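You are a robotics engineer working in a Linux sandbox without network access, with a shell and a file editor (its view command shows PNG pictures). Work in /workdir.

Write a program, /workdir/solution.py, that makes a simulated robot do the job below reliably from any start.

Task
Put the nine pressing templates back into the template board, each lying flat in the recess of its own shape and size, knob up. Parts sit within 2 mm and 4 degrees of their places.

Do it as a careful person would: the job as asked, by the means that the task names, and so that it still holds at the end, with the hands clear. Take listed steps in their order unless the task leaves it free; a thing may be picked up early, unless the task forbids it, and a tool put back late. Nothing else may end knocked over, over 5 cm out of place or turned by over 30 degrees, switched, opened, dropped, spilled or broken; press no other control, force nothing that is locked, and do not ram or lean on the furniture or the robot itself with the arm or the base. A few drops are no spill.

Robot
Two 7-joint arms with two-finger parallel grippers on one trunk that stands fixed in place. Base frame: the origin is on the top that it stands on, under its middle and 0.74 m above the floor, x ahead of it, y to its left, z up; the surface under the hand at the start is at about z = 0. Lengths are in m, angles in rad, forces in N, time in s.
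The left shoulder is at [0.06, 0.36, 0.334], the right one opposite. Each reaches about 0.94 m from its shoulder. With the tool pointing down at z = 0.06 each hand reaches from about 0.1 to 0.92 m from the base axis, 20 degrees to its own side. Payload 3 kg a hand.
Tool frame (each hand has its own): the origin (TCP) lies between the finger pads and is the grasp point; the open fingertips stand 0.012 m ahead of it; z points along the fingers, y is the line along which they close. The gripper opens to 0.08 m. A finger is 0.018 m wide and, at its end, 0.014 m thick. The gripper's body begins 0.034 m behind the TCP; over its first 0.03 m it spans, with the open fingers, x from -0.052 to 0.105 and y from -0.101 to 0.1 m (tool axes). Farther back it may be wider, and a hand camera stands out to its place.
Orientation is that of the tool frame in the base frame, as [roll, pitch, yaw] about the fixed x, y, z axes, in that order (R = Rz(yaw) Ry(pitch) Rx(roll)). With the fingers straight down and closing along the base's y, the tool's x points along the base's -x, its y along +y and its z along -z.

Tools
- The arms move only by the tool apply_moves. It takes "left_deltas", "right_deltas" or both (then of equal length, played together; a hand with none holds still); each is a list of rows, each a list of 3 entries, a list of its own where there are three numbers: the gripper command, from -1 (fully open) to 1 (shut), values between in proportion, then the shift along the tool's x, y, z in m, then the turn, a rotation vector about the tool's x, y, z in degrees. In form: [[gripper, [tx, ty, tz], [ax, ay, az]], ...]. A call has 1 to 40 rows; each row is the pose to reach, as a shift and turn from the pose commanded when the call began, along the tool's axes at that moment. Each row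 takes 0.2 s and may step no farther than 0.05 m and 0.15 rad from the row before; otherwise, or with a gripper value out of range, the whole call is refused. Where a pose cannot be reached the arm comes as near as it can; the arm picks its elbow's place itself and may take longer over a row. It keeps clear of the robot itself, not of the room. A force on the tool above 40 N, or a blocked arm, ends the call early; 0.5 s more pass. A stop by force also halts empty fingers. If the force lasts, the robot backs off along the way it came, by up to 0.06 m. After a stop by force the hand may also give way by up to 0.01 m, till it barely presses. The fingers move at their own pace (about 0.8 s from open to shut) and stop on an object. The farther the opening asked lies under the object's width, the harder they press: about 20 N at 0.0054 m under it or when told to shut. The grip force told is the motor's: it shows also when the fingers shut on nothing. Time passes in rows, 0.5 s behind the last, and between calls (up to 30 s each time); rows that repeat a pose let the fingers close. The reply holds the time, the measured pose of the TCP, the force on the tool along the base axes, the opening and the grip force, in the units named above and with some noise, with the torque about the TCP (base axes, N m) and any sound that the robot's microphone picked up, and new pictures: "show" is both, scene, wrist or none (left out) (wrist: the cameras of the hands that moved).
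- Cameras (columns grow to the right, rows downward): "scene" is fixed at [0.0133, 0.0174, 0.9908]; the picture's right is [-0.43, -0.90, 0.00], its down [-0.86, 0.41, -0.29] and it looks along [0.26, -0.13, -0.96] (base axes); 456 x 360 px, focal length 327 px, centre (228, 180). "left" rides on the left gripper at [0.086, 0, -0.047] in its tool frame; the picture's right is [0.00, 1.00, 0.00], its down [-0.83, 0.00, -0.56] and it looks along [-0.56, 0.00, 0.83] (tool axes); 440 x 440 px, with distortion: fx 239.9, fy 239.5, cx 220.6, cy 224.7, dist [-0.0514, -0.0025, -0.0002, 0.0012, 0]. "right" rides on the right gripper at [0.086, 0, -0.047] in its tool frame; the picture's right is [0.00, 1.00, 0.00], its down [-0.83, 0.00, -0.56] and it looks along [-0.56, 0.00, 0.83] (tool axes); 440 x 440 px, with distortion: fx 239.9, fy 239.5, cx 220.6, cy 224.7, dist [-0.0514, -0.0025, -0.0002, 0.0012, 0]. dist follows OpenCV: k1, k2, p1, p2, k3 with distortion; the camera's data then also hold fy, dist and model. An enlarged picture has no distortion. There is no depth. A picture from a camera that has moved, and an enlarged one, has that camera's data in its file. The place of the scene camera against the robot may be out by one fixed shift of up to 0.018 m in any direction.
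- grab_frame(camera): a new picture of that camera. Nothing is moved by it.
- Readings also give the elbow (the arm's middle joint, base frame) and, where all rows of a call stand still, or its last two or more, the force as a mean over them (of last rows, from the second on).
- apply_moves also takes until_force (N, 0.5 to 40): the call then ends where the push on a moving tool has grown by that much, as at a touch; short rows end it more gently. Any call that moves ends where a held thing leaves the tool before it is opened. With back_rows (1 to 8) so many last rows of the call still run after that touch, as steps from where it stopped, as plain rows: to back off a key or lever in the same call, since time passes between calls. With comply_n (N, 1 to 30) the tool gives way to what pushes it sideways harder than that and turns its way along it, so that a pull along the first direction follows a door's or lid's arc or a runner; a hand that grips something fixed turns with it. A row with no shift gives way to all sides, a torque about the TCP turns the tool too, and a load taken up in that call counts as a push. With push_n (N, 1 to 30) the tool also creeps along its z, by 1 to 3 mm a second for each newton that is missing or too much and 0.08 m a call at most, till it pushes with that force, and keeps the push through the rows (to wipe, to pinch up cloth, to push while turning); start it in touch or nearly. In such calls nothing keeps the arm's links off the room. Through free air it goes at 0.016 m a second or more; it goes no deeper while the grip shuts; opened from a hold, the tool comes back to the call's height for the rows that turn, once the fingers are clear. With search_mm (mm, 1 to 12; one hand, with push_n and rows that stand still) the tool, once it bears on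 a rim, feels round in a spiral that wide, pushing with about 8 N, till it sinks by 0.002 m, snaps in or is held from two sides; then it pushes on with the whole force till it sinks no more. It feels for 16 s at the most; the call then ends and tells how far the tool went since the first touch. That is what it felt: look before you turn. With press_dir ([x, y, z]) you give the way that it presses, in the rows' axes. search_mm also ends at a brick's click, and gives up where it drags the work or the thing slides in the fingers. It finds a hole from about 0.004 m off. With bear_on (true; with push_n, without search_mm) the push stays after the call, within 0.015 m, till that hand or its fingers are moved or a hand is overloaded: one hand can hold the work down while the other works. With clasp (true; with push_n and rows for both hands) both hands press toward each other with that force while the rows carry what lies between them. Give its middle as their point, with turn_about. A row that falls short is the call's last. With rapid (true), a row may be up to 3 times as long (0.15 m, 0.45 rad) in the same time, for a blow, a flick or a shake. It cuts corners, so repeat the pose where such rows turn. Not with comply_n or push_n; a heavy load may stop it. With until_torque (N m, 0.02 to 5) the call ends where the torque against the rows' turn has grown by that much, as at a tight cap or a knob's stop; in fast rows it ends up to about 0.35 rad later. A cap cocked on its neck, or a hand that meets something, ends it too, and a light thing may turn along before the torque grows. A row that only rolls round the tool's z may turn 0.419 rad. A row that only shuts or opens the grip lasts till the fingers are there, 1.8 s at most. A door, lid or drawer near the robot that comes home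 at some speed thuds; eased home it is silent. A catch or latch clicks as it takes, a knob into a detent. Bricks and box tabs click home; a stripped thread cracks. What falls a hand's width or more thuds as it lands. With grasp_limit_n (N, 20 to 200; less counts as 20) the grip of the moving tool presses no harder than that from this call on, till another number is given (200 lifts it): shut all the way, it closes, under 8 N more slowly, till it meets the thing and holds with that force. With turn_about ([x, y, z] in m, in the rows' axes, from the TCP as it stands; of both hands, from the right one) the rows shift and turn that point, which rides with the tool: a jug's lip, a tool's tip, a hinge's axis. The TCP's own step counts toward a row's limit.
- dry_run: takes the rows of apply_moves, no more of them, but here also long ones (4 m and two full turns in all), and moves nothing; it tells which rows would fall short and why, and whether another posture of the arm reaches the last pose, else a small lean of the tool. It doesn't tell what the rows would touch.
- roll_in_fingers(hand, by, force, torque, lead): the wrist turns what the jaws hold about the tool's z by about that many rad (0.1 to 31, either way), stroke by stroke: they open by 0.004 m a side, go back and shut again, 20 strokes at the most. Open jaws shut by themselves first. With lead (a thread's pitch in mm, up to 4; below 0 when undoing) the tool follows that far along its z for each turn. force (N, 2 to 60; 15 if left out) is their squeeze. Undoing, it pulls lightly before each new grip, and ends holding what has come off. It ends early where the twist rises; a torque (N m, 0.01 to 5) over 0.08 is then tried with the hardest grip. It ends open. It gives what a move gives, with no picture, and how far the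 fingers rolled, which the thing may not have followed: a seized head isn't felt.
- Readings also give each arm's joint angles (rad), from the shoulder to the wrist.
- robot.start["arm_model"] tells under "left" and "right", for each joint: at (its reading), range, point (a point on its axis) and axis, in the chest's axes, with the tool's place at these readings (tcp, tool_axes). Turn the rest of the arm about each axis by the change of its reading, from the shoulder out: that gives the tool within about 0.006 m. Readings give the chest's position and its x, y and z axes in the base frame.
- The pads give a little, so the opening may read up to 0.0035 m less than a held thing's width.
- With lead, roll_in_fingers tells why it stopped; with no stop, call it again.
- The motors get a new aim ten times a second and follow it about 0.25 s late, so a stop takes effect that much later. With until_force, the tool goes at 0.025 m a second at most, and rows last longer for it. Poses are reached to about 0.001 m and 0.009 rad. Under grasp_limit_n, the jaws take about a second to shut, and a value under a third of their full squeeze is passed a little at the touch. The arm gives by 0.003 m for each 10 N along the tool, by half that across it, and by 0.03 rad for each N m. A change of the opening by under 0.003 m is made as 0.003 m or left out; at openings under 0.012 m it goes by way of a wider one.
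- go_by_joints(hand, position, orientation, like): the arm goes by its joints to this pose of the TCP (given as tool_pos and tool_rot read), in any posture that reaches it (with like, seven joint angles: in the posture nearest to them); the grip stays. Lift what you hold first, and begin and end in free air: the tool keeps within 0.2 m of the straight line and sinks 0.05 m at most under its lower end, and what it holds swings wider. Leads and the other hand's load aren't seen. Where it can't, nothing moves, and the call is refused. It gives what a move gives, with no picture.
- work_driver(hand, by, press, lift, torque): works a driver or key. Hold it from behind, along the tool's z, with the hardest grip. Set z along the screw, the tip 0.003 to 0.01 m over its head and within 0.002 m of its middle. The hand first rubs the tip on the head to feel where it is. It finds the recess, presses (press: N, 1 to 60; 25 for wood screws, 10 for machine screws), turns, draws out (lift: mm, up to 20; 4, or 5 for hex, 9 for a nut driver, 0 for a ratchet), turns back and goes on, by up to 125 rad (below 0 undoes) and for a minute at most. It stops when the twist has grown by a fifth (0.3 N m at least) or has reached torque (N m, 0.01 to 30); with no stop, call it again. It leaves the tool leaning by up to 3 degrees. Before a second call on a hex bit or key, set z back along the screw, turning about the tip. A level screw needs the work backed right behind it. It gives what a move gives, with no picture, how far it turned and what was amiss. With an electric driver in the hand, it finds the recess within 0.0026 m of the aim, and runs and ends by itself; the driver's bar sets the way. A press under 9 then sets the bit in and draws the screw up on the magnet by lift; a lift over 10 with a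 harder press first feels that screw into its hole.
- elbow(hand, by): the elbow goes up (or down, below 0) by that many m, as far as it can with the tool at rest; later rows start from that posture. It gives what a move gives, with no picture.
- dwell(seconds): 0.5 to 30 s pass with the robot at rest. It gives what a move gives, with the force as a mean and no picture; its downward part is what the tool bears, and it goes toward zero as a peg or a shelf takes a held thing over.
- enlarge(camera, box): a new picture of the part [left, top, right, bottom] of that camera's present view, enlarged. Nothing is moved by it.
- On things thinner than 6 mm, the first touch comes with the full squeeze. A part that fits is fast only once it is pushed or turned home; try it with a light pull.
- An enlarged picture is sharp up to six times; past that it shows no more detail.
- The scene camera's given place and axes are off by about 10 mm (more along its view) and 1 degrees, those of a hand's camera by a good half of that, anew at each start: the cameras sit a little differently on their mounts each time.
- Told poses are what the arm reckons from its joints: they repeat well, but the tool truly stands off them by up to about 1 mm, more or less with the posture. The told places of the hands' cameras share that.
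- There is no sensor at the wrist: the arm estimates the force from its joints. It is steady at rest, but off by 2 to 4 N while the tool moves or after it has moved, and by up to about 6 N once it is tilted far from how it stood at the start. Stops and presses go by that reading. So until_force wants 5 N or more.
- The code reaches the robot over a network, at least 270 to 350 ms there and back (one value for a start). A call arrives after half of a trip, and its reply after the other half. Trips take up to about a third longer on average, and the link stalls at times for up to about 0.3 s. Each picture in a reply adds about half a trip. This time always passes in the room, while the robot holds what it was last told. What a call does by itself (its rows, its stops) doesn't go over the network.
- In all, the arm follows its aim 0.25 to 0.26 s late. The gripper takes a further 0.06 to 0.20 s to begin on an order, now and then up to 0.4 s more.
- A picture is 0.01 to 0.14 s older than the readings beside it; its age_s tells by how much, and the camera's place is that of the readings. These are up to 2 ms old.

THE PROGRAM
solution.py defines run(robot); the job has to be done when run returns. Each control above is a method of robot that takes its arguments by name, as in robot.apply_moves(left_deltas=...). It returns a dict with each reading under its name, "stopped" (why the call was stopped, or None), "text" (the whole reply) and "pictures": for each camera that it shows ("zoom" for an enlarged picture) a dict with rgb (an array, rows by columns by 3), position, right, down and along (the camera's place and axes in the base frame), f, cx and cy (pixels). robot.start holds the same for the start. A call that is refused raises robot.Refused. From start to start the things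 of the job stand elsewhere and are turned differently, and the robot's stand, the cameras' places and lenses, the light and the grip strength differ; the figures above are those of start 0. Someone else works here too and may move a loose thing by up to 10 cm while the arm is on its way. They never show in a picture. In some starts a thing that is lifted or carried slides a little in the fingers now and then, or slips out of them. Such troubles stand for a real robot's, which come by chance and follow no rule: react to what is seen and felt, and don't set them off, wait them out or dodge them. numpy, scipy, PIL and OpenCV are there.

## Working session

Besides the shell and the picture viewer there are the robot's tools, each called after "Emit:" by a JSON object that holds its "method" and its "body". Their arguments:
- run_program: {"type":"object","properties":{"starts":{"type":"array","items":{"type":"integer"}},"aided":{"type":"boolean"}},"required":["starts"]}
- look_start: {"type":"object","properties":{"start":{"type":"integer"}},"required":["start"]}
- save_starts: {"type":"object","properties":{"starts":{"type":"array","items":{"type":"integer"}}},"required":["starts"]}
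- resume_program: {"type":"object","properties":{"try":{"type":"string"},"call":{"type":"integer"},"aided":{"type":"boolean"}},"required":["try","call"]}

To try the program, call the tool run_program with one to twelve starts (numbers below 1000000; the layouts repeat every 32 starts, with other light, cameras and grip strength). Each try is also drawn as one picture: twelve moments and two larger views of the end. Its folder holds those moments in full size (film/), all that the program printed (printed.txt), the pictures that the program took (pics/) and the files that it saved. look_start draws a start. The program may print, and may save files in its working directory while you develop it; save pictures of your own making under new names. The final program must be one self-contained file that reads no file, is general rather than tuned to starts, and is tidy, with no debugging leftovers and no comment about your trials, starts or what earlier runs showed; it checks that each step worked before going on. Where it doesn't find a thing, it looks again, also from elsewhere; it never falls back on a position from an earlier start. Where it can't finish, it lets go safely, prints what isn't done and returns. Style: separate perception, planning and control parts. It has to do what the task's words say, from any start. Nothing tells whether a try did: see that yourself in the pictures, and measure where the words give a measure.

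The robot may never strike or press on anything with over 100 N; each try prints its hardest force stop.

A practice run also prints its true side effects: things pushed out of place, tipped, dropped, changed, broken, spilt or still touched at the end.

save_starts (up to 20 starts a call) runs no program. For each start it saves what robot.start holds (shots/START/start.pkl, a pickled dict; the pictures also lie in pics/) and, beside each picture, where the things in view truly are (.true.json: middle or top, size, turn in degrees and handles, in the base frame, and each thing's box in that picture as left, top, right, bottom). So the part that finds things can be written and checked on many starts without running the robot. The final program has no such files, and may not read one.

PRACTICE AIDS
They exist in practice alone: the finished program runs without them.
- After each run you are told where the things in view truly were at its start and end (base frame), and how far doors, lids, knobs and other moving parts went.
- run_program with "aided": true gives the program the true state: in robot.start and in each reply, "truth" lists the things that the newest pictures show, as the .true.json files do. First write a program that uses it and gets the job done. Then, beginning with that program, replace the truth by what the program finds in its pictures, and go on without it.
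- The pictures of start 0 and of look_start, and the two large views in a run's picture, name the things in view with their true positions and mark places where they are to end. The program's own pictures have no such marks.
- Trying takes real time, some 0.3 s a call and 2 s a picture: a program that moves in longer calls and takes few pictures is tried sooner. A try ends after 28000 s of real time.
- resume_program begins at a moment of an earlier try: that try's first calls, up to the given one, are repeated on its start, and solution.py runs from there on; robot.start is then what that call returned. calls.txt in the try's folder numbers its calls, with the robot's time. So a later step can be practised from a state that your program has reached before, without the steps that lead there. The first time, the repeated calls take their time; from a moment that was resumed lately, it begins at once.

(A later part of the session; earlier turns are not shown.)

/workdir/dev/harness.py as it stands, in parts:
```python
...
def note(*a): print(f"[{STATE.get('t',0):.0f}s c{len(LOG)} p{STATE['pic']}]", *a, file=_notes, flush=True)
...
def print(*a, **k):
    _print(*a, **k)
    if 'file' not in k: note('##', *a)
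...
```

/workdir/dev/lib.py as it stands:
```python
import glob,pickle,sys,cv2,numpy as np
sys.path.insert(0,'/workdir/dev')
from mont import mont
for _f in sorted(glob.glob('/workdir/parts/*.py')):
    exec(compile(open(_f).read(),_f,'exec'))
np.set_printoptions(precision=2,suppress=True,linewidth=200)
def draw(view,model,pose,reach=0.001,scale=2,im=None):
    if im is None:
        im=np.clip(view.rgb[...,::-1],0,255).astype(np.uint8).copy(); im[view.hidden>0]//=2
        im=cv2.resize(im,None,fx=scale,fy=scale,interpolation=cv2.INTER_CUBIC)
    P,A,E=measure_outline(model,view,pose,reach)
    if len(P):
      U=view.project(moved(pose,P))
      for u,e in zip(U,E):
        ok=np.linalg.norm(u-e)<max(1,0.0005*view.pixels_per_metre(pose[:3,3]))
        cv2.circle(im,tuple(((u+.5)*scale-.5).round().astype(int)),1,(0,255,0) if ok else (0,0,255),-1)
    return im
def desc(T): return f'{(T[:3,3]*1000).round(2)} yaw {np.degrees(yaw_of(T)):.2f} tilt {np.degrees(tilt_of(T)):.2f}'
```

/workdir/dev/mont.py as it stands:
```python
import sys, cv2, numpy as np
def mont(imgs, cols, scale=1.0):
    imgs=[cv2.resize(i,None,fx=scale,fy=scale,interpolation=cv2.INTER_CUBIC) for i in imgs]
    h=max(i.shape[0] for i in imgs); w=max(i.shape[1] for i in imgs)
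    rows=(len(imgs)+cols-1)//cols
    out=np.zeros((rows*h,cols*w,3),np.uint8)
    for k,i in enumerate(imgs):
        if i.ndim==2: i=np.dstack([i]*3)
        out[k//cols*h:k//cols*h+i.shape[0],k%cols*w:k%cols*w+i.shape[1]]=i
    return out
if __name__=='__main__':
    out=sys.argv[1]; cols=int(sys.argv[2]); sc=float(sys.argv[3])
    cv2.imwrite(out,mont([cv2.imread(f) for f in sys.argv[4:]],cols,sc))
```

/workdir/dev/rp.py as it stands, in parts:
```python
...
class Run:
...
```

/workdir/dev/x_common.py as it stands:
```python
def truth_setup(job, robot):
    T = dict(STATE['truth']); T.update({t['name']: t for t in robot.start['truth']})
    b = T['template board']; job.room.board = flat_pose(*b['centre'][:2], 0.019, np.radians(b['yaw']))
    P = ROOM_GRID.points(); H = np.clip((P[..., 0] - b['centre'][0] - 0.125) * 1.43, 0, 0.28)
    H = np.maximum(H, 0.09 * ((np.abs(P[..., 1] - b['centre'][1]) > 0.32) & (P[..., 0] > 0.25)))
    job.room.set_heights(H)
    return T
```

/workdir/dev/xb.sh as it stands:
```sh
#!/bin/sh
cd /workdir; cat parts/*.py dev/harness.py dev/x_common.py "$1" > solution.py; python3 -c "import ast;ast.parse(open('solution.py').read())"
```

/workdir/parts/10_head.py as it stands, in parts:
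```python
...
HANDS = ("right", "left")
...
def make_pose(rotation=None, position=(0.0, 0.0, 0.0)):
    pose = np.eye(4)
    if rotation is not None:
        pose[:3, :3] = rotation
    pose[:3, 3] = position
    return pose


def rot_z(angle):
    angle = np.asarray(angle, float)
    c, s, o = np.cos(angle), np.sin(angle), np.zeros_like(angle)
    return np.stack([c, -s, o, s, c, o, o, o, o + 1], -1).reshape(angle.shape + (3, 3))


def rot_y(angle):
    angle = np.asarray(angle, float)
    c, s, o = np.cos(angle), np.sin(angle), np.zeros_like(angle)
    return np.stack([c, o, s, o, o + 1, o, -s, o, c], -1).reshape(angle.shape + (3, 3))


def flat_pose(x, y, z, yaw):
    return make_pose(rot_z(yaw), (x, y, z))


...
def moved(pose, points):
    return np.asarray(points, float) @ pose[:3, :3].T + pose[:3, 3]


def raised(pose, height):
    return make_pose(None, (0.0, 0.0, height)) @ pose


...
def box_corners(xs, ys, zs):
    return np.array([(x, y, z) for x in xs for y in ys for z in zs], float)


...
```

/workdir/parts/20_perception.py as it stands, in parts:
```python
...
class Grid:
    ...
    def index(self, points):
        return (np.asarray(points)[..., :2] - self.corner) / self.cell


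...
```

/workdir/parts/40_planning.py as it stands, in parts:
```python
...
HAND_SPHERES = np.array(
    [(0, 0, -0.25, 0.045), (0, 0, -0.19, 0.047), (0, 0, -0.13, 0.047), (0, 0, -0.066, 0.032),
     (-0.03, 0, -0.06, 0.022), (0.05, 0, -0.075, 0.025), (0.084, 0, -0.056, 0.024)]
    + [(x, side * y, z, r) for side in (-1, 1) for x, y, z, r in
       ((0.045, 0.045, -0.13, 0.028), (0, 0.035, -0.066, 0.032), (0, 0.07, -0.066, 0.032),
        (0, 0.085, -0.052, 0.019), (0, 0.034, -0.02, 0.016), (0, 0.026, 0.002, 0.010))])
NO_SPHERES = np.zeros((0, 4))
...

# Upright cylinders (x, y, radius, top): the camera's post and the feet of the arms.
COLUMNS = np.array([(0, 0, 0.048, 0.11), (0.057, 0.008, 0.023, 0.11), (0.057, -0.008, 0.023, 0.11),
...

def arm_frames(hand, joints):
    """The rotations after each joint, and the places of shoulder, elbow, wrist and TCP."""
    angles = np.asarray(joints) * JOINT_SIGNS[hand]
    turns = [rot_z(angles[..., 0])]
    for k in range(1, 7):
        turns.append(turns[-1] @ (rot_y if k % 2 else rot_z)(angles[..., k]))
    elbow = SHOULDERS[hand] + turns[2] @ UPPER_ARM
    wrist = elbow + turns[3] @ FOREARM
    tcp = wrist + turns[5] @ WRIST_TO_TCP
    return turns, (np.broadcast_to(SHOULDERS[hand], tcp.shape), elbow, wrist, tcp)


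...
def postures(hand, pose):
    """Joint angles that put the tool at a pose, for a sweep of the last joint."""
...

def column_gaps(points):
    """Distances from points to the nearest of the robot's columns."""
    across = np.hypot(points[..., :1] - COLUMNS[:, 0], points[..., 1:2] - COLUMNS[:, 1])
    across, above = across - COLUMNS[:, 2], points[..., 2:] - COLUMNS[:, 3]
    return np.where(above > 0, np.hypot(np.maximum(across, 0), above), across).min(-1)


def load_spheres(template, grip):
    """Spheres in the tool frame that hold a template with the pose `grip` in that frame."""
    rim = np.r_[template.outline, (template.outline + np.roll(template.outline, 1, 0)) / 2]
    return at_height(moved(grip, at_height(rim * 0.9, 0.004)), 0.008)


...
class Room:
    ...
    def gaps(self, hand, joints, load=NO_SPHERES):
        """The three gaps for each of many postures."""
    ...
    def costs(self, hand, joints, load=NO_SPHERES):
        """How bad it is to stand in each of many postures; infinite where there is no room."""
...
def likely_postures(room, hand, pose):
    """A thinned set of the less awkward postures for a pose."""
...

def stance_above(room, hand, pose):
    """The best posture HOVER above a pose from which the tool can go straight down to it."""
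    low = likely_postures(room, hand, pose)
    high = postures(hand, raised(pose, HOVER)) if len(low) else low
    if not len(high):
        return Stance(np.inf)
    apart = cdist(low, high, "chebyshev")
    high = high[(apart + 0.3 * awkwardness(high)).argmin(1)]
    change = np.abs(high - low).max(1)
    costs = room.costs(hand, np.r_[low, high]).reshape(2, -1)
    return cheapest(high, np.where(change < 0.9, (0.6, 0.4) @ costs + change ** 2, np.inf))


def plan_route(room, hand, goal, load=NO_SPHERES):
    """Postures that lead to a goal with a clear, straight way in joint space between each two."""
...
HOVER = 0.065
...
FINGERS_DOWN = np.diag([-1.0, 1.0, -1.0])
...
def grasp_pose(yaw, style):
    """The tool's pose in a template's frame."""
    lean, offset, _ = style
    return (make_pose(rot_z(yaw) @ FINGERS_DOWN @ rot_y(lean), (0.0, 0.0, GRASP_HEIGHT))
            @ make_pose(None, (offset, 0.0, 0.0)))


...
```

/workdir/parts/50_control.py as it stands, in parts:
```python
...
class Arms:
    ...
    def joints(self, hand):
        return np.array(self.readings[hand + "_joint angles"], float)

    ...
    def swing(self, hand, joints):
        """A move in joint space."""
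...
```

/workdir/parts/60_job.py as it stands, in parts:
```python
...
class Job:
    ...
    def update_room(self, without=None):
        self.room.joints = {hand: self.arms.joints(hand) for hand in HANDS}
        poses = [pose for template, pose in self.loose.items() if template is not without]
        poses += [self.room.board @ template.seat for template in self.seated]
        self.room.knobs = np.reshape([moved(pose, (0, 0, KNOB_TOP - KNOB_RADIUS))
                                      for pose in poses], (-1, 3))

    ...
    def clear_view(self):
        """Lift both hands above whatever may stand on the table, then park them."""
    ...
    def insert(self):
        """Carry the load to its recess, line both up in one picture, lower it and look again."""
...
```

View /workdir/view/a.png

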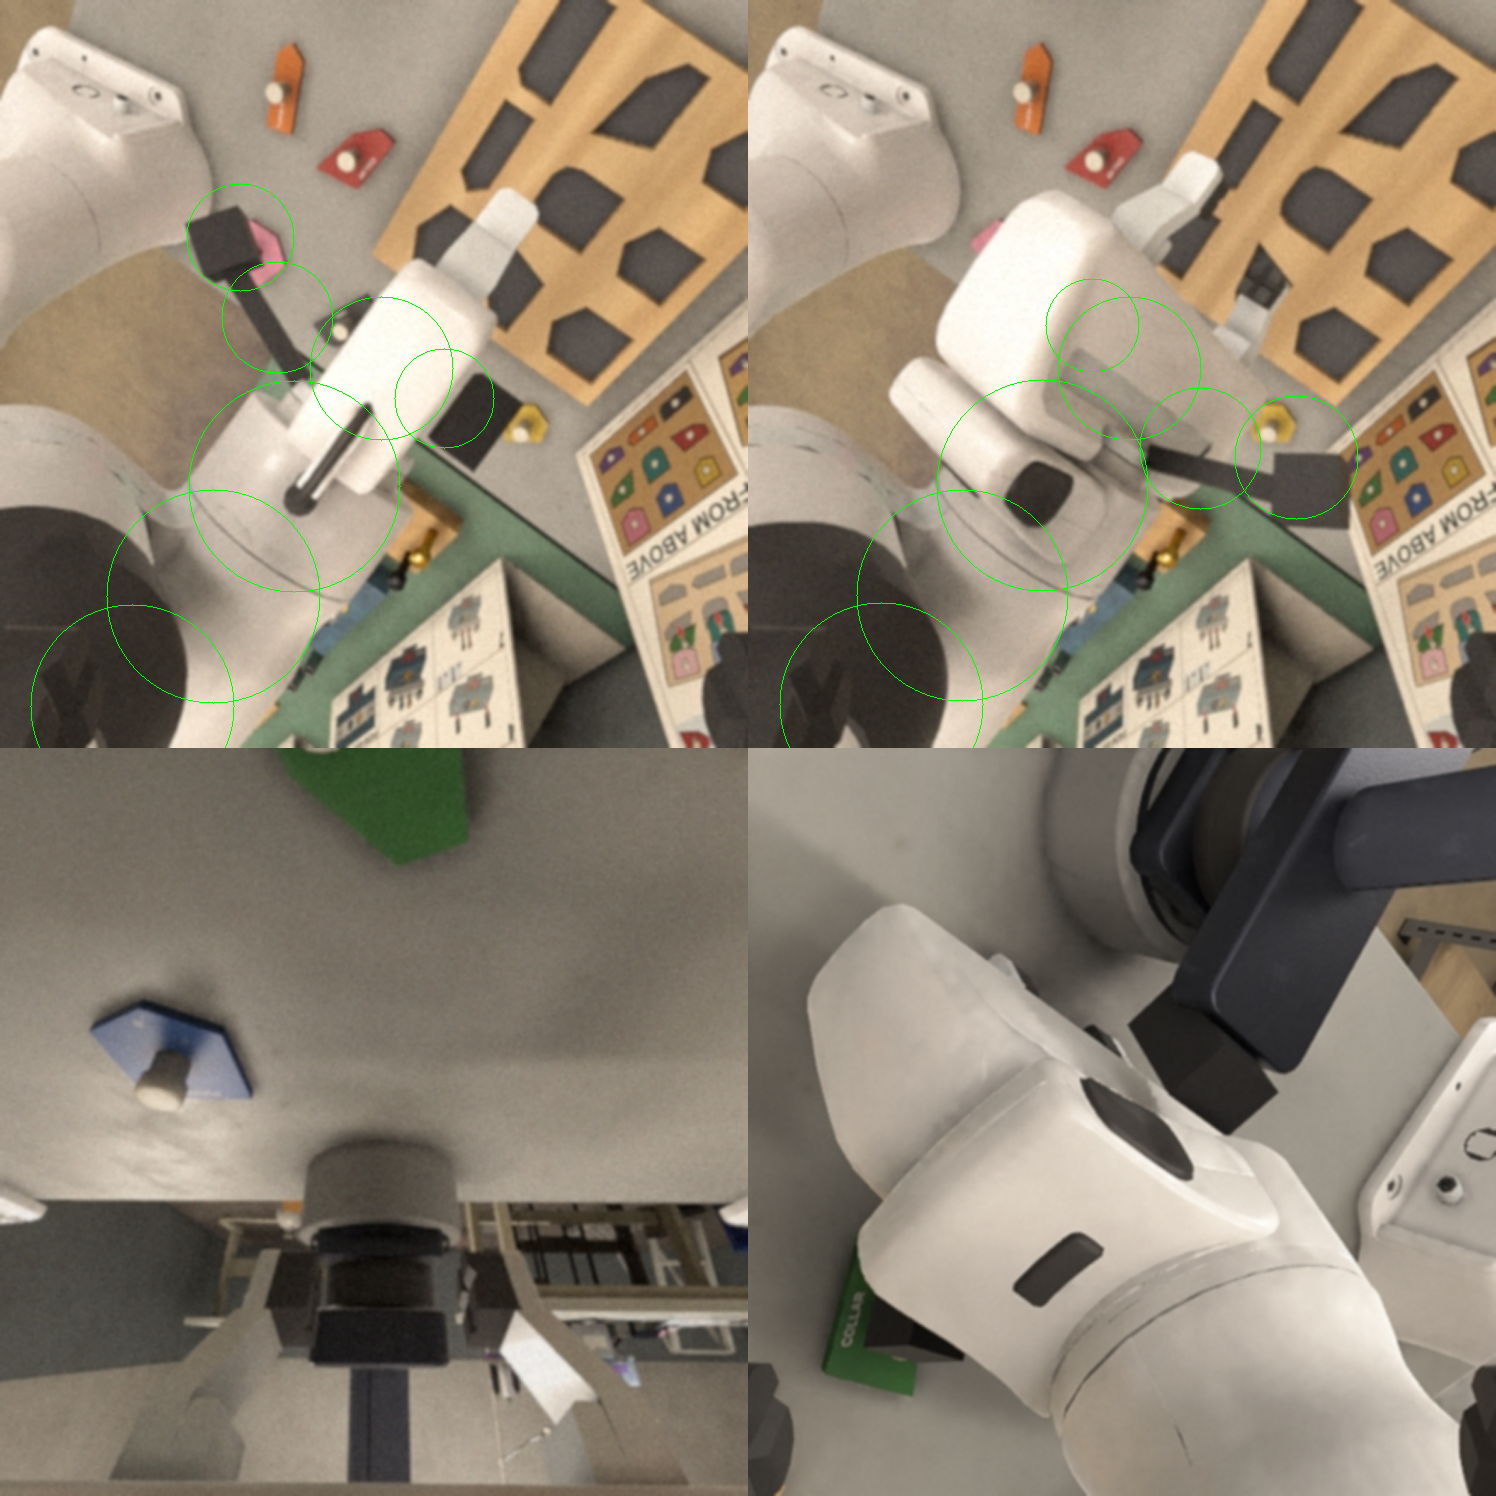

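```bash
cd /workdir && python3 - <<'E'
p='parts/40_planning.py'
s=open(p).read()
s=s.replace('''     (-0.03, 0, -0.06, 0.022), (0.05, 0, -0.075, 0.025), (0.084, 0, -0.056, 0.024)]
    + [(x, side * y, z, r) for side in (-1, 1) for x, y, z, r in
       ((0.045, 0.045, -0.13, 0.028), (0, 0.035, -0.066, 0.032), (0, 0.07, -0.066, 0.032),
        (0, 0.085, -0.052, 0.019), (0, 0.034, -0.02, 0.016), (0, 0.026, 0.002, 0.010))])''',
'''     (0.055, 0, -0.082, 0.018), (0.086, 0, -0.058, 0.022)]
    + [(x, side * y, z, r) for side in (-1, 1) for x, y, z, r in
       ((0.045, 0.045, -0.13, 0.028), (0, 0.035, -0.066, 0.032), (0, 0.07, -0.066, 0.032),
        (0, 0.085, -0.052, 0.019), (-0.04, 0.01, -0.051, 0.013), (-0.04, 0.01, -0.068, 0.013),
        (0, 0.034, -0.02, 0.016), (0, 0.026, 0.002, 0.010))])''')
open(p,'w').write(s)
E
cat > /tmp/q.py <<'E'
import sys; sys.path.insert(0,'/workdir/dev')
from lib import *
def box_gap(P):
    d1=np.linalg.norm(np.maximum(np.abs(P-(0.02,0,0.1025))-(0.055,0.026,0.0075),0),axis=-1)
    d2=np.hypot(np.maximum(np.hypot(P[:,0],P[:,1])-0.048,0),np.maximum(P[:,2]-0.095,0))
    d3=np.hypot(P[:,0]+0.29*(P[:,2]-0.11),P[:,1])-0.018
    return np.minimum.reduce([d1,d2,d3])
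for knob in ((0.089,-0.003),(0.1,0.02),(0.1,0.04)):
  print(knob)
  for lean,off in ((0,0),(0.25,0),(0.5,-0.004),(0.85,-0.003),(-0.2,0),(-0.36,0.004),(-0.5,0.004)):
    res=[]
    for yaw in np.arange(72)*np.pi/36:
        g=flat_pose(*knob,0,0)@grasp_pose(yaw,(lean,off,0));gs=[]
        for b in (0,0.02,0.04,0.065):
            P=moved(g@make_pose(None,(0,0,-b)),HAND_SPHERES[:,:3]);gs.append((box_gap(P)-HAND_SPHERES[:,3]).min())
        P=moved(g,HAND_SPHERES[:,:3])
        res.append((min(gs),np.degrees(yaw),(P[:,2]-HAND_SPHERES[:,3]).min(),(column_gaps(P)-HAND_SPHERES[:,3]).min()))
    res.sort(reverse=True);print('  ',lean,[(round(a*1000,1),round(y),round(c*1000,1)) for a,y,z,c in res[:4]],'table',round(res[0][2]*1000,1))
E
python3 /tmp/q.py | sed 's/np.float64//g'
```

```text
(0.089, -0.003)
   0 [((-18.0), 180, (-27.9)), ((-18.0), 175, (-28.6)), ((-18.1), 170, (-27.9)), ((-19.6), 185, (-26.2))] table 9.5
   0.25 [((-14.3), 320, (-15.9)), ((-15.6), 315, (-18.5)), ((-16.7), 310, (-21.1)), ((-17.0), 35, (-18.0))] table 9.6
   0.5 [((-6.7), 60, (-21.4)), ((-8.7), 55, (-19.4)), ((-8.9), 65, (-23.2)), ((-10.4), 290, (-22.5))] table 7.8
   0.85 [((-5.6), 285, (-25.7)), ((-6.2), 290, (-24.1)), ((-6.2), 70, (-25.1)), ((-6.4), 75, (-25.0))] table 7.9
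   -0.2 [((-13.0), 195, (-28.7)), ((-13.0), 190, (-29.6)), ((-13.0), 185, (-31.8)), ((-13.0), 180, (-32.9))] table 9.5
   -0.36 [((-8.7), 180, (-19.7)), ((-9.6), 185, (-20.4)), ((-9.6), 175, (-20.1)), ((-10.3), 190, (-20.7))] table 8.2
   -0.5 [((0.4), 180, (-11.1)), ((-0.0), 185, (-11.9)), ((-0.0), 175, (-11.6)), ((-0.4), 170, (-12.5))] table 7.3
(0.1, 0.02)
   0 [((-13.0), 220, (-27.5)), ((-13.0), 215, (-30.7)), ((-13.0), 210, (-32.6)), ((-13.0), 205, (-31.1))] table 9.5
   0.25 [((-7.4), 65, (-10.4)), ((-8.3), 330, (-14.0)), ((-8.6), 70, (-12.7)), ((-8.8), 335, (-10.7))] table 9.6
   0.5 [((0.4), 320, (-7.2)), ((-1.2), 315, (-10.3)), ((-2.6), 325, (-7.0)), ((-4.6), 80, (-6.9))] table 7.8
   0.85 [((4.1), 80, (-8.6)), ((3.9), 85, (-10.4)), ((3.2), 75, (-6.7)), ((2.4), 70, (-4.6))] table 7.9
   -0.2 [((-9.5), 240, (-14.7)), ((-9.5), 245, (-13.6)), ((-10.9), 235, (-16.9)), ((-11.7), 250, (-15.9))] table 9.5
   -0.36 [((2.3), 180, (-8.7)), ((1.8), 185, (-7.8)), ((1.4), 175, (-9.3)), ((0.8), 190, (-6.7))] table 8.2
   -0.5 [((8.2), 180, (-0.1)), ((7.8), 185, (0.8)), ((7.5), 175, (-0.9)), ((7.1), 190, (1.7))] table 7.3
(0.1, 0.04)
   0 [((-9.0), 180, (-13.8)), ((-11.1), 250, (-16.0)), ((-11.8), 70, (-16.5)), ((-12.4), 185, (-17.0))] table 9.5
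   0.25 [((-6.7), 345, (-7.9)), ((-8.3), 350, (-8.9)), ((-8.8), 80, (-8.1)), ((-10.0), 85, (-10.0))] table 9.6
   0.5 [((7.2), 340, (2.2)), ((3.5), 345, (-1.5)), ((2.7), 335, (-0.5)), ((0.9), 90, (-1.8))] table 7.8
   0.85 [((7.7), 315, (-7.8)), ((7.4), 320, (-4.5)), ((6.8), 95, (1.7)), ((6.5), 325, (-2.7))] table 7.9
   -0.2 [((-4.3), 255, (-9.4)), ((-4.5), 170, (-6.0)), ((-5.3), 210, (-11.5)), ((-5.5), 215, (-10.1))] table 9.5
   -0.36 [((7.8), 210, (1.7)), ((6.9), 205, (0.8)), ((6.6), 215, (2.8)), ((5.9), 200, (0.0))] table 8.2
   -0.5 [((13.2), 210, (10.3)), ((12.6), 205, (9.4)), ((12.3), 215, (11.2)), ((11.7), 200, (8.5))] table 7.3
```

```bash
cd /workdir; cat > /tmp/q.py <<'E'
import sys; sys.path.insert(0,'/workdir/dev')
from rp import *
r=Run(12);q={}
rows=[]
for n,k,res in r.log:
    if n=='go_by_joints' and k['hand'] in q:
        a,b=q[k['hand']],np.array(k['like']);J=np.linspace(a,b,30);P=arm_frames(k['hand'],J)[1][3]
        u=(P[-1]-P[0]);t=np.clip((P-P[0])@u/max(u@u,1e-9),0,1);dev=np.linalg.norm(P-P[0]-t[:,None]*u,axis=1).max()
        sink=min(P[0,2],P[-1,2])-P[:,2].min()
        if isinstance(res,str) or sink>0.01 or abs(b[4])>1: print('REF' if isinstance(res,str) else 'ok ',a,b,f'dev {dev:.3f} sink {sink:.3f}',P[0],P[-1])
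    if isinstance(res,dict):
        for h in HANDS:
            if h+'_joint angles' in res: q[h]=np.array(res[h+'_joint angles'])
E
python3 /tmp/q.py
```

```text
ok  [ 0.71  0.09  0.43  2.78 -0.14  0.29 -2.74] [-0.23  0.35  1.25  2.63 -0.64  0.84 -2.33] dev 0.029 sink 0.020 [ 0.21 -0.01  0.09] [ 0.23 -0.05  0.09]
ok  [-0.23  0.35  1.25  2.63 -0.64  0.84 -2.33] [-1.16  0.6   2.07  2.49 -1.14  1.4  -1.91] dev 0.018 sink 0.000 [ 0.23 -0.05  0.09] [ 0.42 -0.12  0.29]
ok  [-0.28  0.14  1.3   2.71 -0.07  0.66 -0.23] [-1.29  0.8   1.72  2.86 -0.9   1.17  0.7 ] dev 0.030 sink 0.011 [ 0.22 -0.05  0.1 ] [ 0.26 -0.21  0.12]
REF [-1.3   0.78  1.73  2.86 -0.9   1.16  0.7 ] [-1.39  1.05  1.53  2.88 -1.46  1.06  1.1 ] dev 0.003 sink 0.000 [ 0.26 -0.21  0.12] [ 0.32 -0.2   0.1 ]
ok  [-0.98  0.49  1.47  2.73  0.22  0.69 -0.21] [-0.66  0.19  1.21  2.6   1.34  0.22 -1.12] dev 0.024 sink 0.002 [ 0.29 -0.1   0.13] [ 0.46 -0.13  0.14]
REF [-0.62  0.17  1.17  2.6   1.35  0.23 -1.12] [-0.14  0.32  0.81  2.49  2.62 -0.48 -2.37] dev 0.036 sink 0.001 [ 0.46 -0.13  0.14] [ 0.32 -0.2   0.1 ]
REF [ 0.92 -0.51 -0.63  2.79 -0.43  0.66  0.31] [ 1.75 -0.88 -1.59  2.88 -1.38  0.9   1.08] dev 0.008 sink 0.000 [ 0.42 -0.22  0.25] [ 0.32 -0.2   0.1 ]
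ok  [ 0.06  0.94  0.84  1.67 -0.92  0.95 -3.37] [ 0.84  0.28 -0.11  2.3  -0.15 -0.03 -2.95] dev 0.061 sink 0.014 [0.55 0.1  0.09] [0.52 0.07 0.21]
ok  [ 0.4   0.72  0.68  1.44 -0.78  1.33 -1.38] [ 0.79  1.36  1.09  0.99 -1.11  1.3  -2.12] dev 0.030 sink 0.000 [ 0.53 -0.15  0.23] [ 0.26 -0.39  0.09]
```

```bash
cd /workdir && python3 - <<'E'
p='parts/40_planning.py'
s=open(p).read()
a=s.index("# Upright cylinders"); b=s.index("def arm_frames")
s=s[:a]+'''# Upright cylinders (x, y, radius, top): the foot of the camera's post and the feet of the arms.
COLUMNS = np.array([(0, 0, 0.048, 0.1)]
                   + [(x, y, r, top) for y in (-0.36, 0.36) for x, r, top in
                      ((0.06, 0.062, 0.38), (0.057, 0.078, 0.13), (0.0, 0.1, 0.07))])
# The post's bracket (middle, half size), and the pole that leans back from it.
BRACKET = np.array([(-0.02, 0.0, 0.102), (0.091, 0.023, 0.005)])
POLE_LEAN, POLE_RADIUS = 0.29, 0.018


'''+s[b:]
a=s.index("def column_gaps"); b=s.index("def load_spheres")
s=s[:a]+'''def stand_gaps(points):
    """Distances from points to the nearest fixed part of the robot."""
    x, y, z = np.moveaxis(points, -1, 0)
    across = np.hypot(x[..., None] - COLUMNS[:, 0], y[..., None] - COLUMNS[:, 1]) - COLUMNS[:, 2]
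    above = z[..., None] - COLUMNS[:, 3]
    columns = np.where(above > 0, np.hypot(np.maximum(across, 0), above), across).min(-1)
    bracket = np.linalg.norm(np.maximum(np.abs(points - BRACKET[0]) - BRACKET[1], 0), axis=-1)
    pole = np.hypot(x + POLE_LEAN * np.maximum(z - BRACKET[0, 2], 0), y) - POLE_RADIUS
    return np.minimum.reduce([columns, bracket, pole])


'''+s[b:]
s=s.replace("column_gaps","stand_gaps")
s=s.replace('''def stance_above(room, hand, pose):
    """The best posture HOVER above a pose from which the tool can go straight down to it."""
    low = likely_postures(room, hand, pose)
    high = postures(hand, raised(pose, HOVER)) if len(low) else low''','''def drawn_back(pose, height):
    """A tool's pose after it has backed off along its fingers until it is so much higher."""
    return pose @ make_pose(None, (0.0, 0.0, height / min(pose[2, 2], -0.5)))


def stance_above(room, hand, pose):
    """The best posture HOVER above a pose from which the tool can go straight to it."""
    low = likely_postures(room, hand, pose)
    high = postures(hand, drawn_back(pose, HOVER)) if len(low) else low''')
open(p,'w').write(s)
p='parts/30_survey.py'
s=open(p).read()
p='parts/60_job.py'
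s=open(p).read()
s=s.replace("column_gaps","stand_gaps")
open(p,'w').write(s)
E
cat > dev/e15.py <<'E'
def _run(robot):
    job = Job(robot); job.clear_view(); T = truth_setup(job, robot); job.update_room()
    A = job.arms; rnd = np.random.default_rng(1); n = 0
    job.parked.discard('right')
    while n < 70:
        fam = n % 3
        pos = (rnd.uniform(0.24, 0.36), rnd.uniform(-0.56, -0.16), 0.1)
        pose = make_pose(rot_z(rnd.uniform(0, 6.28)) @ FINGERS_DOWN @ rot_y(rnd.choice([0, 0, 0.25, -0.2])), pos)
        J = postures('right', pose)
        if not len(J): continue
        J = J[[(abs(J[:, 4]) < 1.0), (abs(J[:, 4]) > 1.0) & (abs(J[:, 4]) < 1.9), abs(J[:, 4]) > 1.9][fam] & (abs(J[:, 0]) < 2) & (abs(J[:, 2]) < 2)]
        if not len(J): continue
        J = J[np.isfinite(job.room.costs('right', J))]
        if not len(J): continue
        goal = J[rnd.integers(len(J))]; job.update_room()
        route = plan_route(job.room, 'right', goal)
        if route is None: note('NOROUTE', A.joints('right'), goal); n += 1; continue
        n += 1
        for k, q in enumerate(route):
            try: A.swing('right', q)
            except Setback as e: note('RES bad', fam, f'{k+1}/{len(route)}', q, job.room.gaps('right', q[None])[0][2].round(3), arm_frames('right', q)[1][1]); break
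        else: note('RES ok ', fam, len(route), goal, job.room.gaps('right', goal[None])[0][2].round(3), arm_frames('right', goal)[1][1], abs(A.joints('right') - goal).max().round(2))
E
dev/xb.sh dev/e15.py
```

```text
(no output)
```

Emit:
{"method": "run_program", "body": {"starts": [24], "aided": true}}

```text
start 24: the program ran to its end; ended at 452 s after 183 calls; force stops 0; side effects: none; picture: runs/014_start24/film.png
truly, at the start (base frame, m): template board middle [0.398, -0.136, 0.01], turned -88.0 degrees; cuff template middle [0.301, -0.36, 0.012], turned 67.0 degrees; placket template middle [0.151, -0.204, 0.012], turned 106.0 degrees; flap template middle [0.329, 0.058, 0.012], turned -126.0 degrees; red collar template middle [0.228, -0.216, 0.012], turned -98.0 degrees; round pocket template middle [0.408, 0.113, 0.012], turned 169.0 degrees; green collar template middle [0.217, 0.01, 0.012], turned -163.0 degrees; small pocket template middle [0.491, -0.332, 0.012], turned 134.0 degrees; medium pocket template middle [0.089, -0.003, 0.012], turned 88.0 degrees; large pocket template middle [0.191, -0.356, 0.012], turned 160.0 degrees; template leaflet middle [0.641, -0.115, 0.133], turned -90.0 degrees; brass punch middle [0.498, -0.5, 0.038], turned -90.0 degrees; black punch middle [0.498, -0.55, 0.038], turned -90.0 degrees; black die middle [0.446, -0.5, 0.024], turned -90.0 degrees; brass die middle [0.446, -0.55, 0.024], turned -90.0 degrees; punch block middle [0.472, -0.525, 0.012], turned -90.0 degrees
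truly, at the end (base frame, m): template board middle [0.398, -0.136, 0.01], turned -88.0 degrees; placket template middle [0.151, -0.204, 0.012], turned 106.0 degrees; flap template middle [0.329, 0.058, 0.012], turned -126.0 degrees; red collar template middle [0.228, -0.216, 0.012], turned -98.0 degrees; round pocket template middle [0.408, 0.113, 0.012], turned 169.0 degrees; green collar template middle [0.217, 0.01, 0.012], turned -163.0 degrees; small pocket template middle [0.491, -0.332, 0.012], turned 134.0 degrees; medium pocket template middle [0.089, -0.003, 0.012], turned 88.0 degrees; template leaflet middle [0.641, -0.115, 0.133], turned -90.0 degrees; felt pad middle [0.353, 0.241, 0.021], turned -90.0 degrees; cone cup middle [0.462, 0.227, 0.007], turned -90.0 degrees; cone stand base middle [0.404, 0.46, 0.024], turned -90.0 degrees; cone holder middle [0.295, 0.241, 0.031], turned -90.0 degrees; cone stand leaflet middle [0.636, 0.46, 0.133], turned -90.0 degrees
```

```bash
cd /workdir; grep -h "RES\|NOROUTE" runs/014_start24/notes.txt | sed 's/^\[[^]]*\] //' | sort | cut -c1-130; grep -h REFUSED runs/014_start24/notes.txt | sed 's/^\[[^]]*\] //' | sort | uniq -c
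```

```text
NOROUTE [ 0.86 -0.28 -1.23  2.98 -0.81  0.36 -1.47] [-1.82  0.76  1.5   2.92 -1.18  0.64 -0.92]
NOROUTE [ 1.26  0.01 -1.2   2.86 -1.35  0.12 -2.17] [-1.27  1.04  1.43  2.75 -1.28  0.91 -1.  ]
NOROUTE [ 1.86  0.54 -1.51  2.73 -2.04 -0.45 -3.38] [-1.4   0.47  1.87  2.99 -0.82  0.7  -2.62]
RES bad 0 1/1 [ 0.89 -0.25 -1.15  2.99 -0.74  0.34 -1.4 ] 0.064 [ 0.09 -0.44  0.65]
RES bad 0 1/1 [ 1.28 -0.32 -1.26  2.99 -0.89  0.39 -0.37] 0.052 [ 0.11 -0.45  0.64]
RES bad 0 1/2 [ 1.32 -0.29 -1.54  2.83 -1.86  0.14 -0.41] 0.072 [ 0.12 -0.47  0.64]
RES bad 0 2/2 [-1.48  0.37  1.84  2.99 -0.99  0.44  0.05] 0.043 [ 0.15 -0.45  0.64]
RES bad 0 3/3 [-1.56  0.58  1.59  2.95 -0.93  0.52 -1.3 ] 0.051 [ 0.14 -0.53  0.6 ]
RES bad 0 4/4 [ 0.93 -0.66 -1.44  2.97 -0.92  0.82  0.95] 0.048 [ 0.01 -0.56  0.59]
RES bad 0 4/4 [-1.42  0.08  1.65  2.96 -0.99  0.    0.6 ] 0.046 [ 0.14 -0.37  0.65]
RES bad 0 4/4 [-1.58  0.34  1.76  2.95 -0.92  0.42 -0.05] 0.058 [ 0.14 -0.45  0.64]
RES bad 1 1/2 [ 1.11 -0.45 -1.5   2.89 -2.12  0.35 -2.09] 0.064 [ 0.07 -0.52  0.62]
RES bad 1 1/2 [ 1.32 -0.54 -1.4   2.94 -1.06  0.6   0.89] 0.05 [ 0.1  -0.53  0.61]
RES bad 1 2/2 [-1.43  0.99  1.56  2.96 -1.46  1.   -1.15] 0.032 [ 0.18 -0.61  0.51]
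RES bad 1 2/3 [ 1.31  0.2  -1.21  2.92 -1.3  -0.2  -1.48] 0.054 [ 0.16 -0.29  0.64]
RES bad 1 2/4 [ 0.61 -0.96 -0.01  1.77 -0.28  1.1  -0.42] 0.135 [-0.11 -0.48  0.58]
RES bad 1 3/3 [ 1.07 -0.8  -1.45  2.99 -1.18  1.   -2.62] 0.032 [ 0.03 -0.59  0.56]
RES bad 1 3/3 [ 1.08 -1.24 -1.58  2.91 -1.51  1.44 -3.2 ] 0.046 [-0.01 -0.66  0.44]
RES bad 1 3/3 [ 1.83 -0.64 -1.52  2.93 -1.25  0.68  1.78] 0.044 [ 0.19 -0.52  0.59]
RES bad 1 3/3 [ 1.94 -0.37 -1.73  2.89 -1.18  0.21  0.1 ] 0.056 [ 0.18 -0.45  0.62]
RES bad 1 3/3 [-1.98  0.54  1.68  2.88 -1.04  0.82 -3.02] 0.068 [ 0.07 -0.54  0.61]
RES bad 1 3/5 [-1.02  0.09  1.15  2.93 -0.98  0.61 -0.62] 0.056 [ 0.16 -0.37  0.65]
RES bad 2 1/1 [ 1.32  0.41 -1.76  2.97 -2.1  -0.48 -3.37] 0.025 [ 0.17 -0.27  0.63]
RES bad 2 1/2 [ 0.94 -0.06 -1.05  2.89 -1.5   0.16 -1.45] 0.064 [ 0.13 -0.38  0.65]
RES bad 2 3/3 [-1.06 -0.27  1.29  2.88 -2.51 -0.22 -3.05] 0.019 [ 0.1  -0.27  0.64]
RES bad 2 3/3 [-1.38 -0.37  1.58  2.85 -2.2  -0.47  1.93] 0.047 [ 0.12 -0.23  0.63]
RES bad 2 5/5 [ 1.33 -0.24 -1.36  2.92  2.42 -0.36 -2.85] 0.017 [ 0.12 -0.43  0.65]
RES ok  0 1 [-0.86 -0.27  1.76  2.9   0.96  0.13  0.03] 0.062 [ 0.06 -0.23  0.63] 0.03
RES ok  0 2 [ 0.88 -0.29 -1.26  2.98 -0.83  0.37 -1.45] 0.059 [ 0.08 -0.46  0.64] 0.03
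RES ok  0 2 [ 1.87 -0.36 -1.59  2.84 -0.93  0.46  0.23] 0.082 [ 0.17 -0.44  0.63] 0.04
RES ok  0 2 [-0.51 -0.35  1.16  2.99  0.44  0.59 -0.75] 0.076 [ 0.03 -0.26  0.64] 0.05
RES ok  0 2 [-0.59 -0.31  1.25  2.98  0.33  0.39  1.83] 0.086 [ 0.04 -0.26  0.64] 0.01
RES ok  0 2 [-0.72 -0.3   1.54  2.99  0.85  0.14  0.4 ] 0.043 [ 0.05 -0.24  0.64] 0.04
RES ok  0 3 [ 0.79 -0.28 -1.3   2.95 -0.81  0.37  1.85] 0.064 [ 0.07 -0.46  0.64] 0.07
RES ok  0 3 [ 0.85 -0.13 -0.64  2.99 -0.3   0.27  1.33] 0.087 [ 0.11 -0.37  0.66] 0.01
RES ok  0 3 [ 1.78 -0.33 -1.39  2.93 -0.9   0.41 -1.62] 0.061 [ 0.16 -0.43  0.64] 0.04
RES ok  0 3 [ 1.82 -0.39 -1.55  2.87 -0.97  0.47 -2.77] 0.072 [ 0.17 -0.45  0.63] 0.01
RES ok  0 3 [-0.37 -0.11  1.06  2.92  0.35  0.29 -0.6 ] 0.101 [ 0.09 -0.29  0.65] 0.05
RES ok  0 3 [-0.66 -0.26  1.21  2.98  0.78  0.36 -2.77] 0.063 [ 0.06 -0.27  0.65] 0.08
RES ok  0 3 [-1.   -0.36  1.34  2.97  0.97  0.43  0.83] 0.049 [ 0.08 -0.24  0.64] 0.04
RES ok  0 4 [ 1.86  0.54 -1.63  2.98  0.9   0.48  1.28] 0.044 [ 0.09 -0.18  0.61] 0.0
RES ok  0 4 [-1.34  0.33  1.82  2.94 -0.3   0.48  1.08] 0.096 [ 0.16 -0.42  0.64] 0.02
RES ok  1 1 [ 1.06  0.18 -0.89  2.77 -1.83 -0.34 -2.15] 0.105 [ 0.17 -0.3   0.64] 0.02
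RES ok  1 1 [-0.51 -0.63  1.47  2.98  1.26  0.66 -1.12] 0.029 [-0.06 -0.2   0.59] 0.06
RES ok  1 2 [ 1.25  0.04 -0.61  2.86  1.9  -0.13  1.88] 0.086 [ 0.13 -0.3   0.65] 0.26
RES ok  1 2 [-1.17 -1.04  1.58  3.    1.49  1.05 -2.75] 0.019 [ 0.03 -0.08  0.49] 0.08
RES ok  1 2 [-1.36 -0.68  1.49  2.97  1.29  0.71 -3.37] 0.03 [ 0.1  -0.15  0.58] 0.08
RES ok  1 3 [ 1.32  0.31 -1.3   2.82 -1.85 -0.5   0.75] 0.078 [ 0.17 -0.27  0.63] 0.03
RES ok  1 4 [ 1.86 -0.43 -1.56  2.86 -1.02  0.51  1.88] 0.072 [ 0.18 -0.46  0.62] 0.02
RES ok  1 4 [-1.52  0.26  1.95  2.98  1.78 -0.24 -1.8 ] 0.035 [ 0.14 -0.41  0.65] 0.03
RES ok  1 5 [ 1.94 -0.93 -1.66  2.77 -1.38  0.95 -3.  ] 0.09 [ 0.23 -0.57  0.52] 0.04
RES ok  1 5 [-1.13  1.53  1.53  2.67 -1.47  1.73  0.53] 0.118 [ 0.27 -0.61  0.34] 0.08
RES ok  2 1 [ 1.64  0.32 -1.2   2.6  -2.54 -0.27  0.1 ] 0.116 [ 0.13 -0.23  0.62] 0.03
RES ok  2 2 [ 0.63  0.34 -0.94  2.53 -2.52 -0.49 -0.82] 0.146 [ 0.22 -0.32  0.62] 0.01
RES ok  2 2 [ 1.03  0.14 -0.94  2.72 -2.81 -0.35  1.35] 0.058 [ 0.16 -0.32  0.64] 0.04
RES ok  2 2 [ 1.09  0.25 -0.75  2.57 -2.73 -0.42 -0.85] 0.141 [ 0.17 -0.27  0.63] 0.03
RES ok  2 2 [ 1.54  0.43 -1.62  2.89 -2.1  -0.51 -3.17] 0.05 [ 0.15 -0.23  0.62] 0.06
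RES ok  2 2 [ 1.87  0.58 -1.52  2.75 -1.97 -0.48 -3.45] 0.099 [ 0.09 -0.17  0.6 ] 0.07
RES ok  2 2 [-0.22  0.37  0.96  2.51  2.48 -0.51 -0.75] 0.133 [ 0.23 -0.33  0.61] 0.04
RES ok  2 3 [ 0.68 -0.08 -0.76  2.87  2.65 -0.15 -2.57] 0.031 [ 0.12 -0.38  0.65] 0.25
RES ok  2 3 [ 0.81  0.23 -0.61  2.55 -2.81 -0.42 -2.37] 0.118 [ 0.19 -0.29  0.63] 0.03
RES ok  2 3 [-0.08  0.19  0.24  2.63 -2.72 -0.39  1.05] 0.089 [ 0.2  -0.35  0.63] 0.03
RES ok  2 3 [-0.69  0.37  1.22  2.65  2.34 -0.49  0.78] 0.117 [ 0.22 -0.39  0.62] 0.02
RES ok  2 3 [-1.14  0.33  1.18  2.65  2.41 -0.47  2.03] 0.102 [ 0.18 -0.45  0.62] 0.1
RES ok  2 3 [-1.87  0.39  1.94  2.98  1.92 -0.24  0.63] 0.031 [ 0.11 -0.47  0.64] 0.02
RES ok  2 3 [-1.91 -0.3   1.42  2.92 -2.3  -0.4   0.98] 0.027 [ 0.16 -0.31  0.64] 0.05
RES ok  2 4 [ 0.35  0.22 -0.21  2.59  2.55 -0.37  2.03] 0.126 [ 0.2  -0.33  0.63] 0.05
RES ok  2 4 [-0.5   0.52  1.13  2.47  2.58 -0.52  2.03] 0.136 [ 0.26 -0.38  0.59] 0.02
RES ok  2 4 [-1.17  0.23  1.37  2.78  2.51 -0.38 -2.45] 0.049 [ 0.17 -0.41  0.64] 0.09
RES ok  2 5 [ 0.87  0.13 -1.45  2.82 -2.74 -0.33 -2.72] 0.033 [ 0.15 -0.37  0.65] 0.05
     22 REFUSED go_by_joints it found no way there; nothing moved
```

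```bash
cd /workdir; cat > /tmp/q.py <<'E'
import sys; sys.path.insert(0,'/workdir/dev')
from rp import *
OK=[];BAD=[];FR=[]
for n_ in (12,14):
  q=None
  for n,k,res in Run(n_).log:
    if n=='go_by_joints' and k['hand']=='right':
        if isinstance(res,str): BAD.append(k['like']);FR.append(q)
        else: OK.append(res['right_joint angles'])
    if isinstance(res,dict) and 'right_joint angles' in res: q=res['right_joint angles']
OK,BAD,FR=map(np.array,(OK,BAD,FR))
def dist(J,y,z,x,h):
    t,p=arm_frames('right',J);P=p[2]+t[4]@np.array([x,y,z])
    return np.linalg.norm(P-p[0]-t[2][...,2]*h,axis=-1)
out=[]
for y in np.arange(-0.12,0.121,0.02):
  for z in np.arange(-0.2,0.06,0.02):
   for h in (-0.05,0,0.05,0.1):
    a,b=dist(OK,y,z,0,h),dist(BAD,y,z,0,h);out.append(((b<a.min()).sum(),y.round(2),z.round(2),h,a.min().round(3)))
out.sort(reverse=True);print(len(OK),len(BAD),*out[:6],sep='\n')
_,y,z,h,m=out[0]
for b,f in zip(BAD,FR):
    L=np.linspace(f,b,20);d=dist(L,y,z,0,h)
    if d[-1]>m: print(f,b,d[-1].round(3),d.min().round(3))
print(np.sort(dist(OK,y,z,0,h))[:12].round(4)*1000,np.sort(dist(BAD,y,z,0,h)).round(4)*1000)
E
python3 /tmp/q.py | sed 's/np.float64//g;s/np.int64//g'
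```

```text
239
25
((5), (0.04), (0.04), 0.1, (0.282))
((5), (0.04), (0.04), 0.05, (0.251))
((5), (0.04), (0.04), 0, (0.226))
((5), (0.04), (0.04), -0.05, (0.21))
((5), (0.04), (0.02), 0.1, (0.266))
((5), (0.04), (0.02), 0.05, (0.237))
[-1.3   0.78  1.73  2.86 -0.9   1.16  0.7 ] [-1.39  1.05  1.53  2.88 -1.46  1.06  1.1 ] 0.297 0.297
[-0.62  0.17  1.17  2.6   1.35  0.23 -1.12] [-0.14  0.32  0.81  2.49  2.62 -0.48 -2.37] 0.426 0.415
[ 0.92 -0.51 -0.63  2.79 -0.43  0.66  0.31] [ 1.75 -0.88 -1.59  2.88 -1.38  0.9   1.08] 0.296 0.296
[-1.14  0.25  1.38  2.84 -0.42  0.53 -1.84] [-1.98  0.54  1.68  2.88 -1.04  0.82 -3.02] 0.3 0.3
[ 0.46 -0.73 -0.71  2.88 -1.62  0.96 -1.95] [ 1.08 -1.24 -1.58  2.91 -1.51  1.44 -3.2 ] 0.29 0.29
[ 0.73 -0.24 -1.23  2.96 -0.75  0.34  1.81] [ 1.32 -0.54 -1.4   2.94 -1.06  0.6   0.89] 0.286 0.286
[ 0.85 -0.53 -0.53  2.95 -0.48  0.58  1.45] [ 1.83 -0.64 -1.52  2.93 -1.25  0.68  1.78] 0.287 0.287
[ 0.68 -0.14 -0.53  2.93  2.29 -0.29 -2.55] [ 1.33 -0.24 -1.36  2.92  2.42 -0.36 -2.85] 0.333 0.332
[-1.03  0.06  1.26  2.88 -0.08  0.43 -0.64] [-1.58  0.34  1.76  2.95 -0.92  0.42 -0.05] 0.288 0.288
[ 0.38 -0.53 -0.57  2.95 -0.83  0.82 -1.96] [ 0.94 -0.06 -1.05  2.89 -1.5   0.16 -1.45] 0.293 0.288
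[-0.6  -0.25  0.61  2.52 -0.93  0.88 -1.54] [-1.56  0.58  1.59  2.95 -0.93  0.52 -1.3 ] 0.287 0.287
[ 1.13 -0.35 -0.98  2.77 -1.1   0.45 -0.44] [ 1.94 -0.37 -1.73  2.89 -1.18  0.21  0.1 ] 0.295 0.295
[ 1.   -0.22 -0.78  2.95 -0.76  0.1   0.6 ] [ 1.31  0.2  -1.21  2.92 -1.3  -0.2  -1.48] 0.288 0.287
[-1.27  0.18  1.53  2.8   0.41 -0.17  0.79] [-1.42  0.08  1.65  2.96 -0.99  0.    0.6 ] 0.283 0.283
[ 0.84  0.12 -1.41  2.82 -2.77 -0.33 -2.68] [ 1.32 -0.29 -1.54  2.83 -1.86  0.14 -0.41] 0.308 0.308
[ 0.84  0.12 -1.41  2.82 -2.77 -0.33 -2.68] [ 1.11 -0.45 -1.5   2.89 -2.12  0.35 -2.09] 0.299 0.299
[-0.66 -0.26  0.62  2.82 -2.45 -0.41  0.48] [-1.38 -0.37  1.58  2.85 -2.2  -0.47  1.93] 0.308 0.308
[-0.05 -0.07  0.23  2.91 -0.98  0.56 -1.33] [-1.02  0.09  1.15  2.93 -0.98  0.61 -0.62] 0.291 0.291
[ 1.17 -0.2  -0.76  2.38  0.33  0.8   0.42] [ 0.61 -0.96 -0.01  1.77 -0.28  1.1  -0.42] 0.551 0.447
[-0.07 -0.48  0.32  2.85 -2.12  0.15 -3.03] [-1.06 -0.27  1.29  2.88 -2.51 -0.22 -3.05] 0.307 0.307
[282.2 282.7 286.1 287.1 287.9 289.6 290.3 292.6 295.4 296.7 296.7 297.1] [275.7 276.2 279.9 281.  281.9 283.  285.8 286.7 287.1 287.6 287.8 290.3 291.2 293.1 295.1 295.9 296.9 299.4 300.1 306.9 307.9 308.3 332.8 426.4 551.1]
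```

```bash
cd /workdir; cat >> /tmp/q.py <<'E'
print('----')
def frames(J):
    t,p=arm_frames('right',J);return t,p
tO,pO=frames(OK);tB,pB=frames(BAD)
def pts(t,p,link,place,offs): return p[place][:,None]+offs@np.swapaxes(t[link],-1,-2)
g=lambda xs,ys,zs: box_corners(xs,ys,zs)
A={4:g((0,),np.arange(-0.1,0.11,0.025),np.arange(-0.2,0.05,0.04)),5:g((-0.088,-0.044,0),(-0.03,0,0.03),(-0.05,0,0.05,0.1))}
B={0:g((0,),np.arange(-0.1,0.11,0.025),np.arange(-0.2,0.01,0.05)),1:g((0,),np.arange(-0.1,0.11,0.025),np.arange(0,0.2,0.04))}
out=[]
for la,oa in A.items():
  for lb,ob in B.items():
    dO=np.linalg.norm(pts(tO,pO,la,2,oa)[:,:,None]-pts(tO,pO,lb,0,ob)[:,None],axis=-1)
    dB=np.linalg.norm(pts(tB,pB,la,2,oa)[:,:,None]-pts(tB,pB,lb,0,ob)[:,None],axis=-1)
    thr=np.sort(dO,0)[2];cnt=(dB<thr).sum(0)
    for i,j in np.argwhere(cnt>=cnt.max()): out.append((int(cnt[i,j]),la,oa[i].round(3).tolist(),lb,ob[j].round(3).tolist(),float(thr[i,j].round(3))))
out.sort(reverse=True);print(*out[:8],sep='\n')
for nm,J in (('ok',OK),('bad',BAD)):
    print(nm,'|q3|>1.1 & q5<-0.7 & q4>2.8:',((abs(J[:,2])>1.0)&(J[:,4]<-0.7)&(J[:,3]>2.8)).sum(),' q5<-0.7&q4>2.8',((J[:,4]<-0.7)&(J[:,3]>2.8)).sum(),'q5>0.7',((J[:,4]>0.7)&(J[:,3]>2.8)).sum(),len(J))
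E
python3 /tmp/q.py | sed -n '/----/,$p'
```

```text
----
(17, 4, [0.0, 0.05, -0.12], 0, [0.0, -0.0, -0.15], 0.287)
(17, 4, [0.0, 0.05, -0.16], 0, [0.0, -0.0, -0.1], 0.271)
(17, 4, [0.0, 0.05, -0.2], 0, [0.0, -0.0, -0.1], 0.295)
(12, 4, [0.0, 0.1, 0.04], 1, [0.0, -0.0, 0.16], 0.313)
(12, 4, [0.0, 0.1, 0.04], 1, [0.0, -0.0, 0.12], 0.281)
(12, 4, [0.0, 0.1, 0.04], 1, [0.0, -0.0, 0.08], 0.251)
(12, 4, [0.0, 0.1, 0.04], 1, [0.0, -0.0, 0.04], 0.224)
(12, 4, [0.0, 0.1, 0.04], 1, [0.0, -0.0, 0.0], 0.202)
ok |q3|>1.1 & q5<-0.7 & q4>2.8: 15  q5<-0.7&q4>2.8 32 q5>0.7 26 239
bad |q3|>1.1 & q5<-0.7 & q4>2.8: 22  q5<-0.7&q4>2.8 22 q5>0.7 1 25
```

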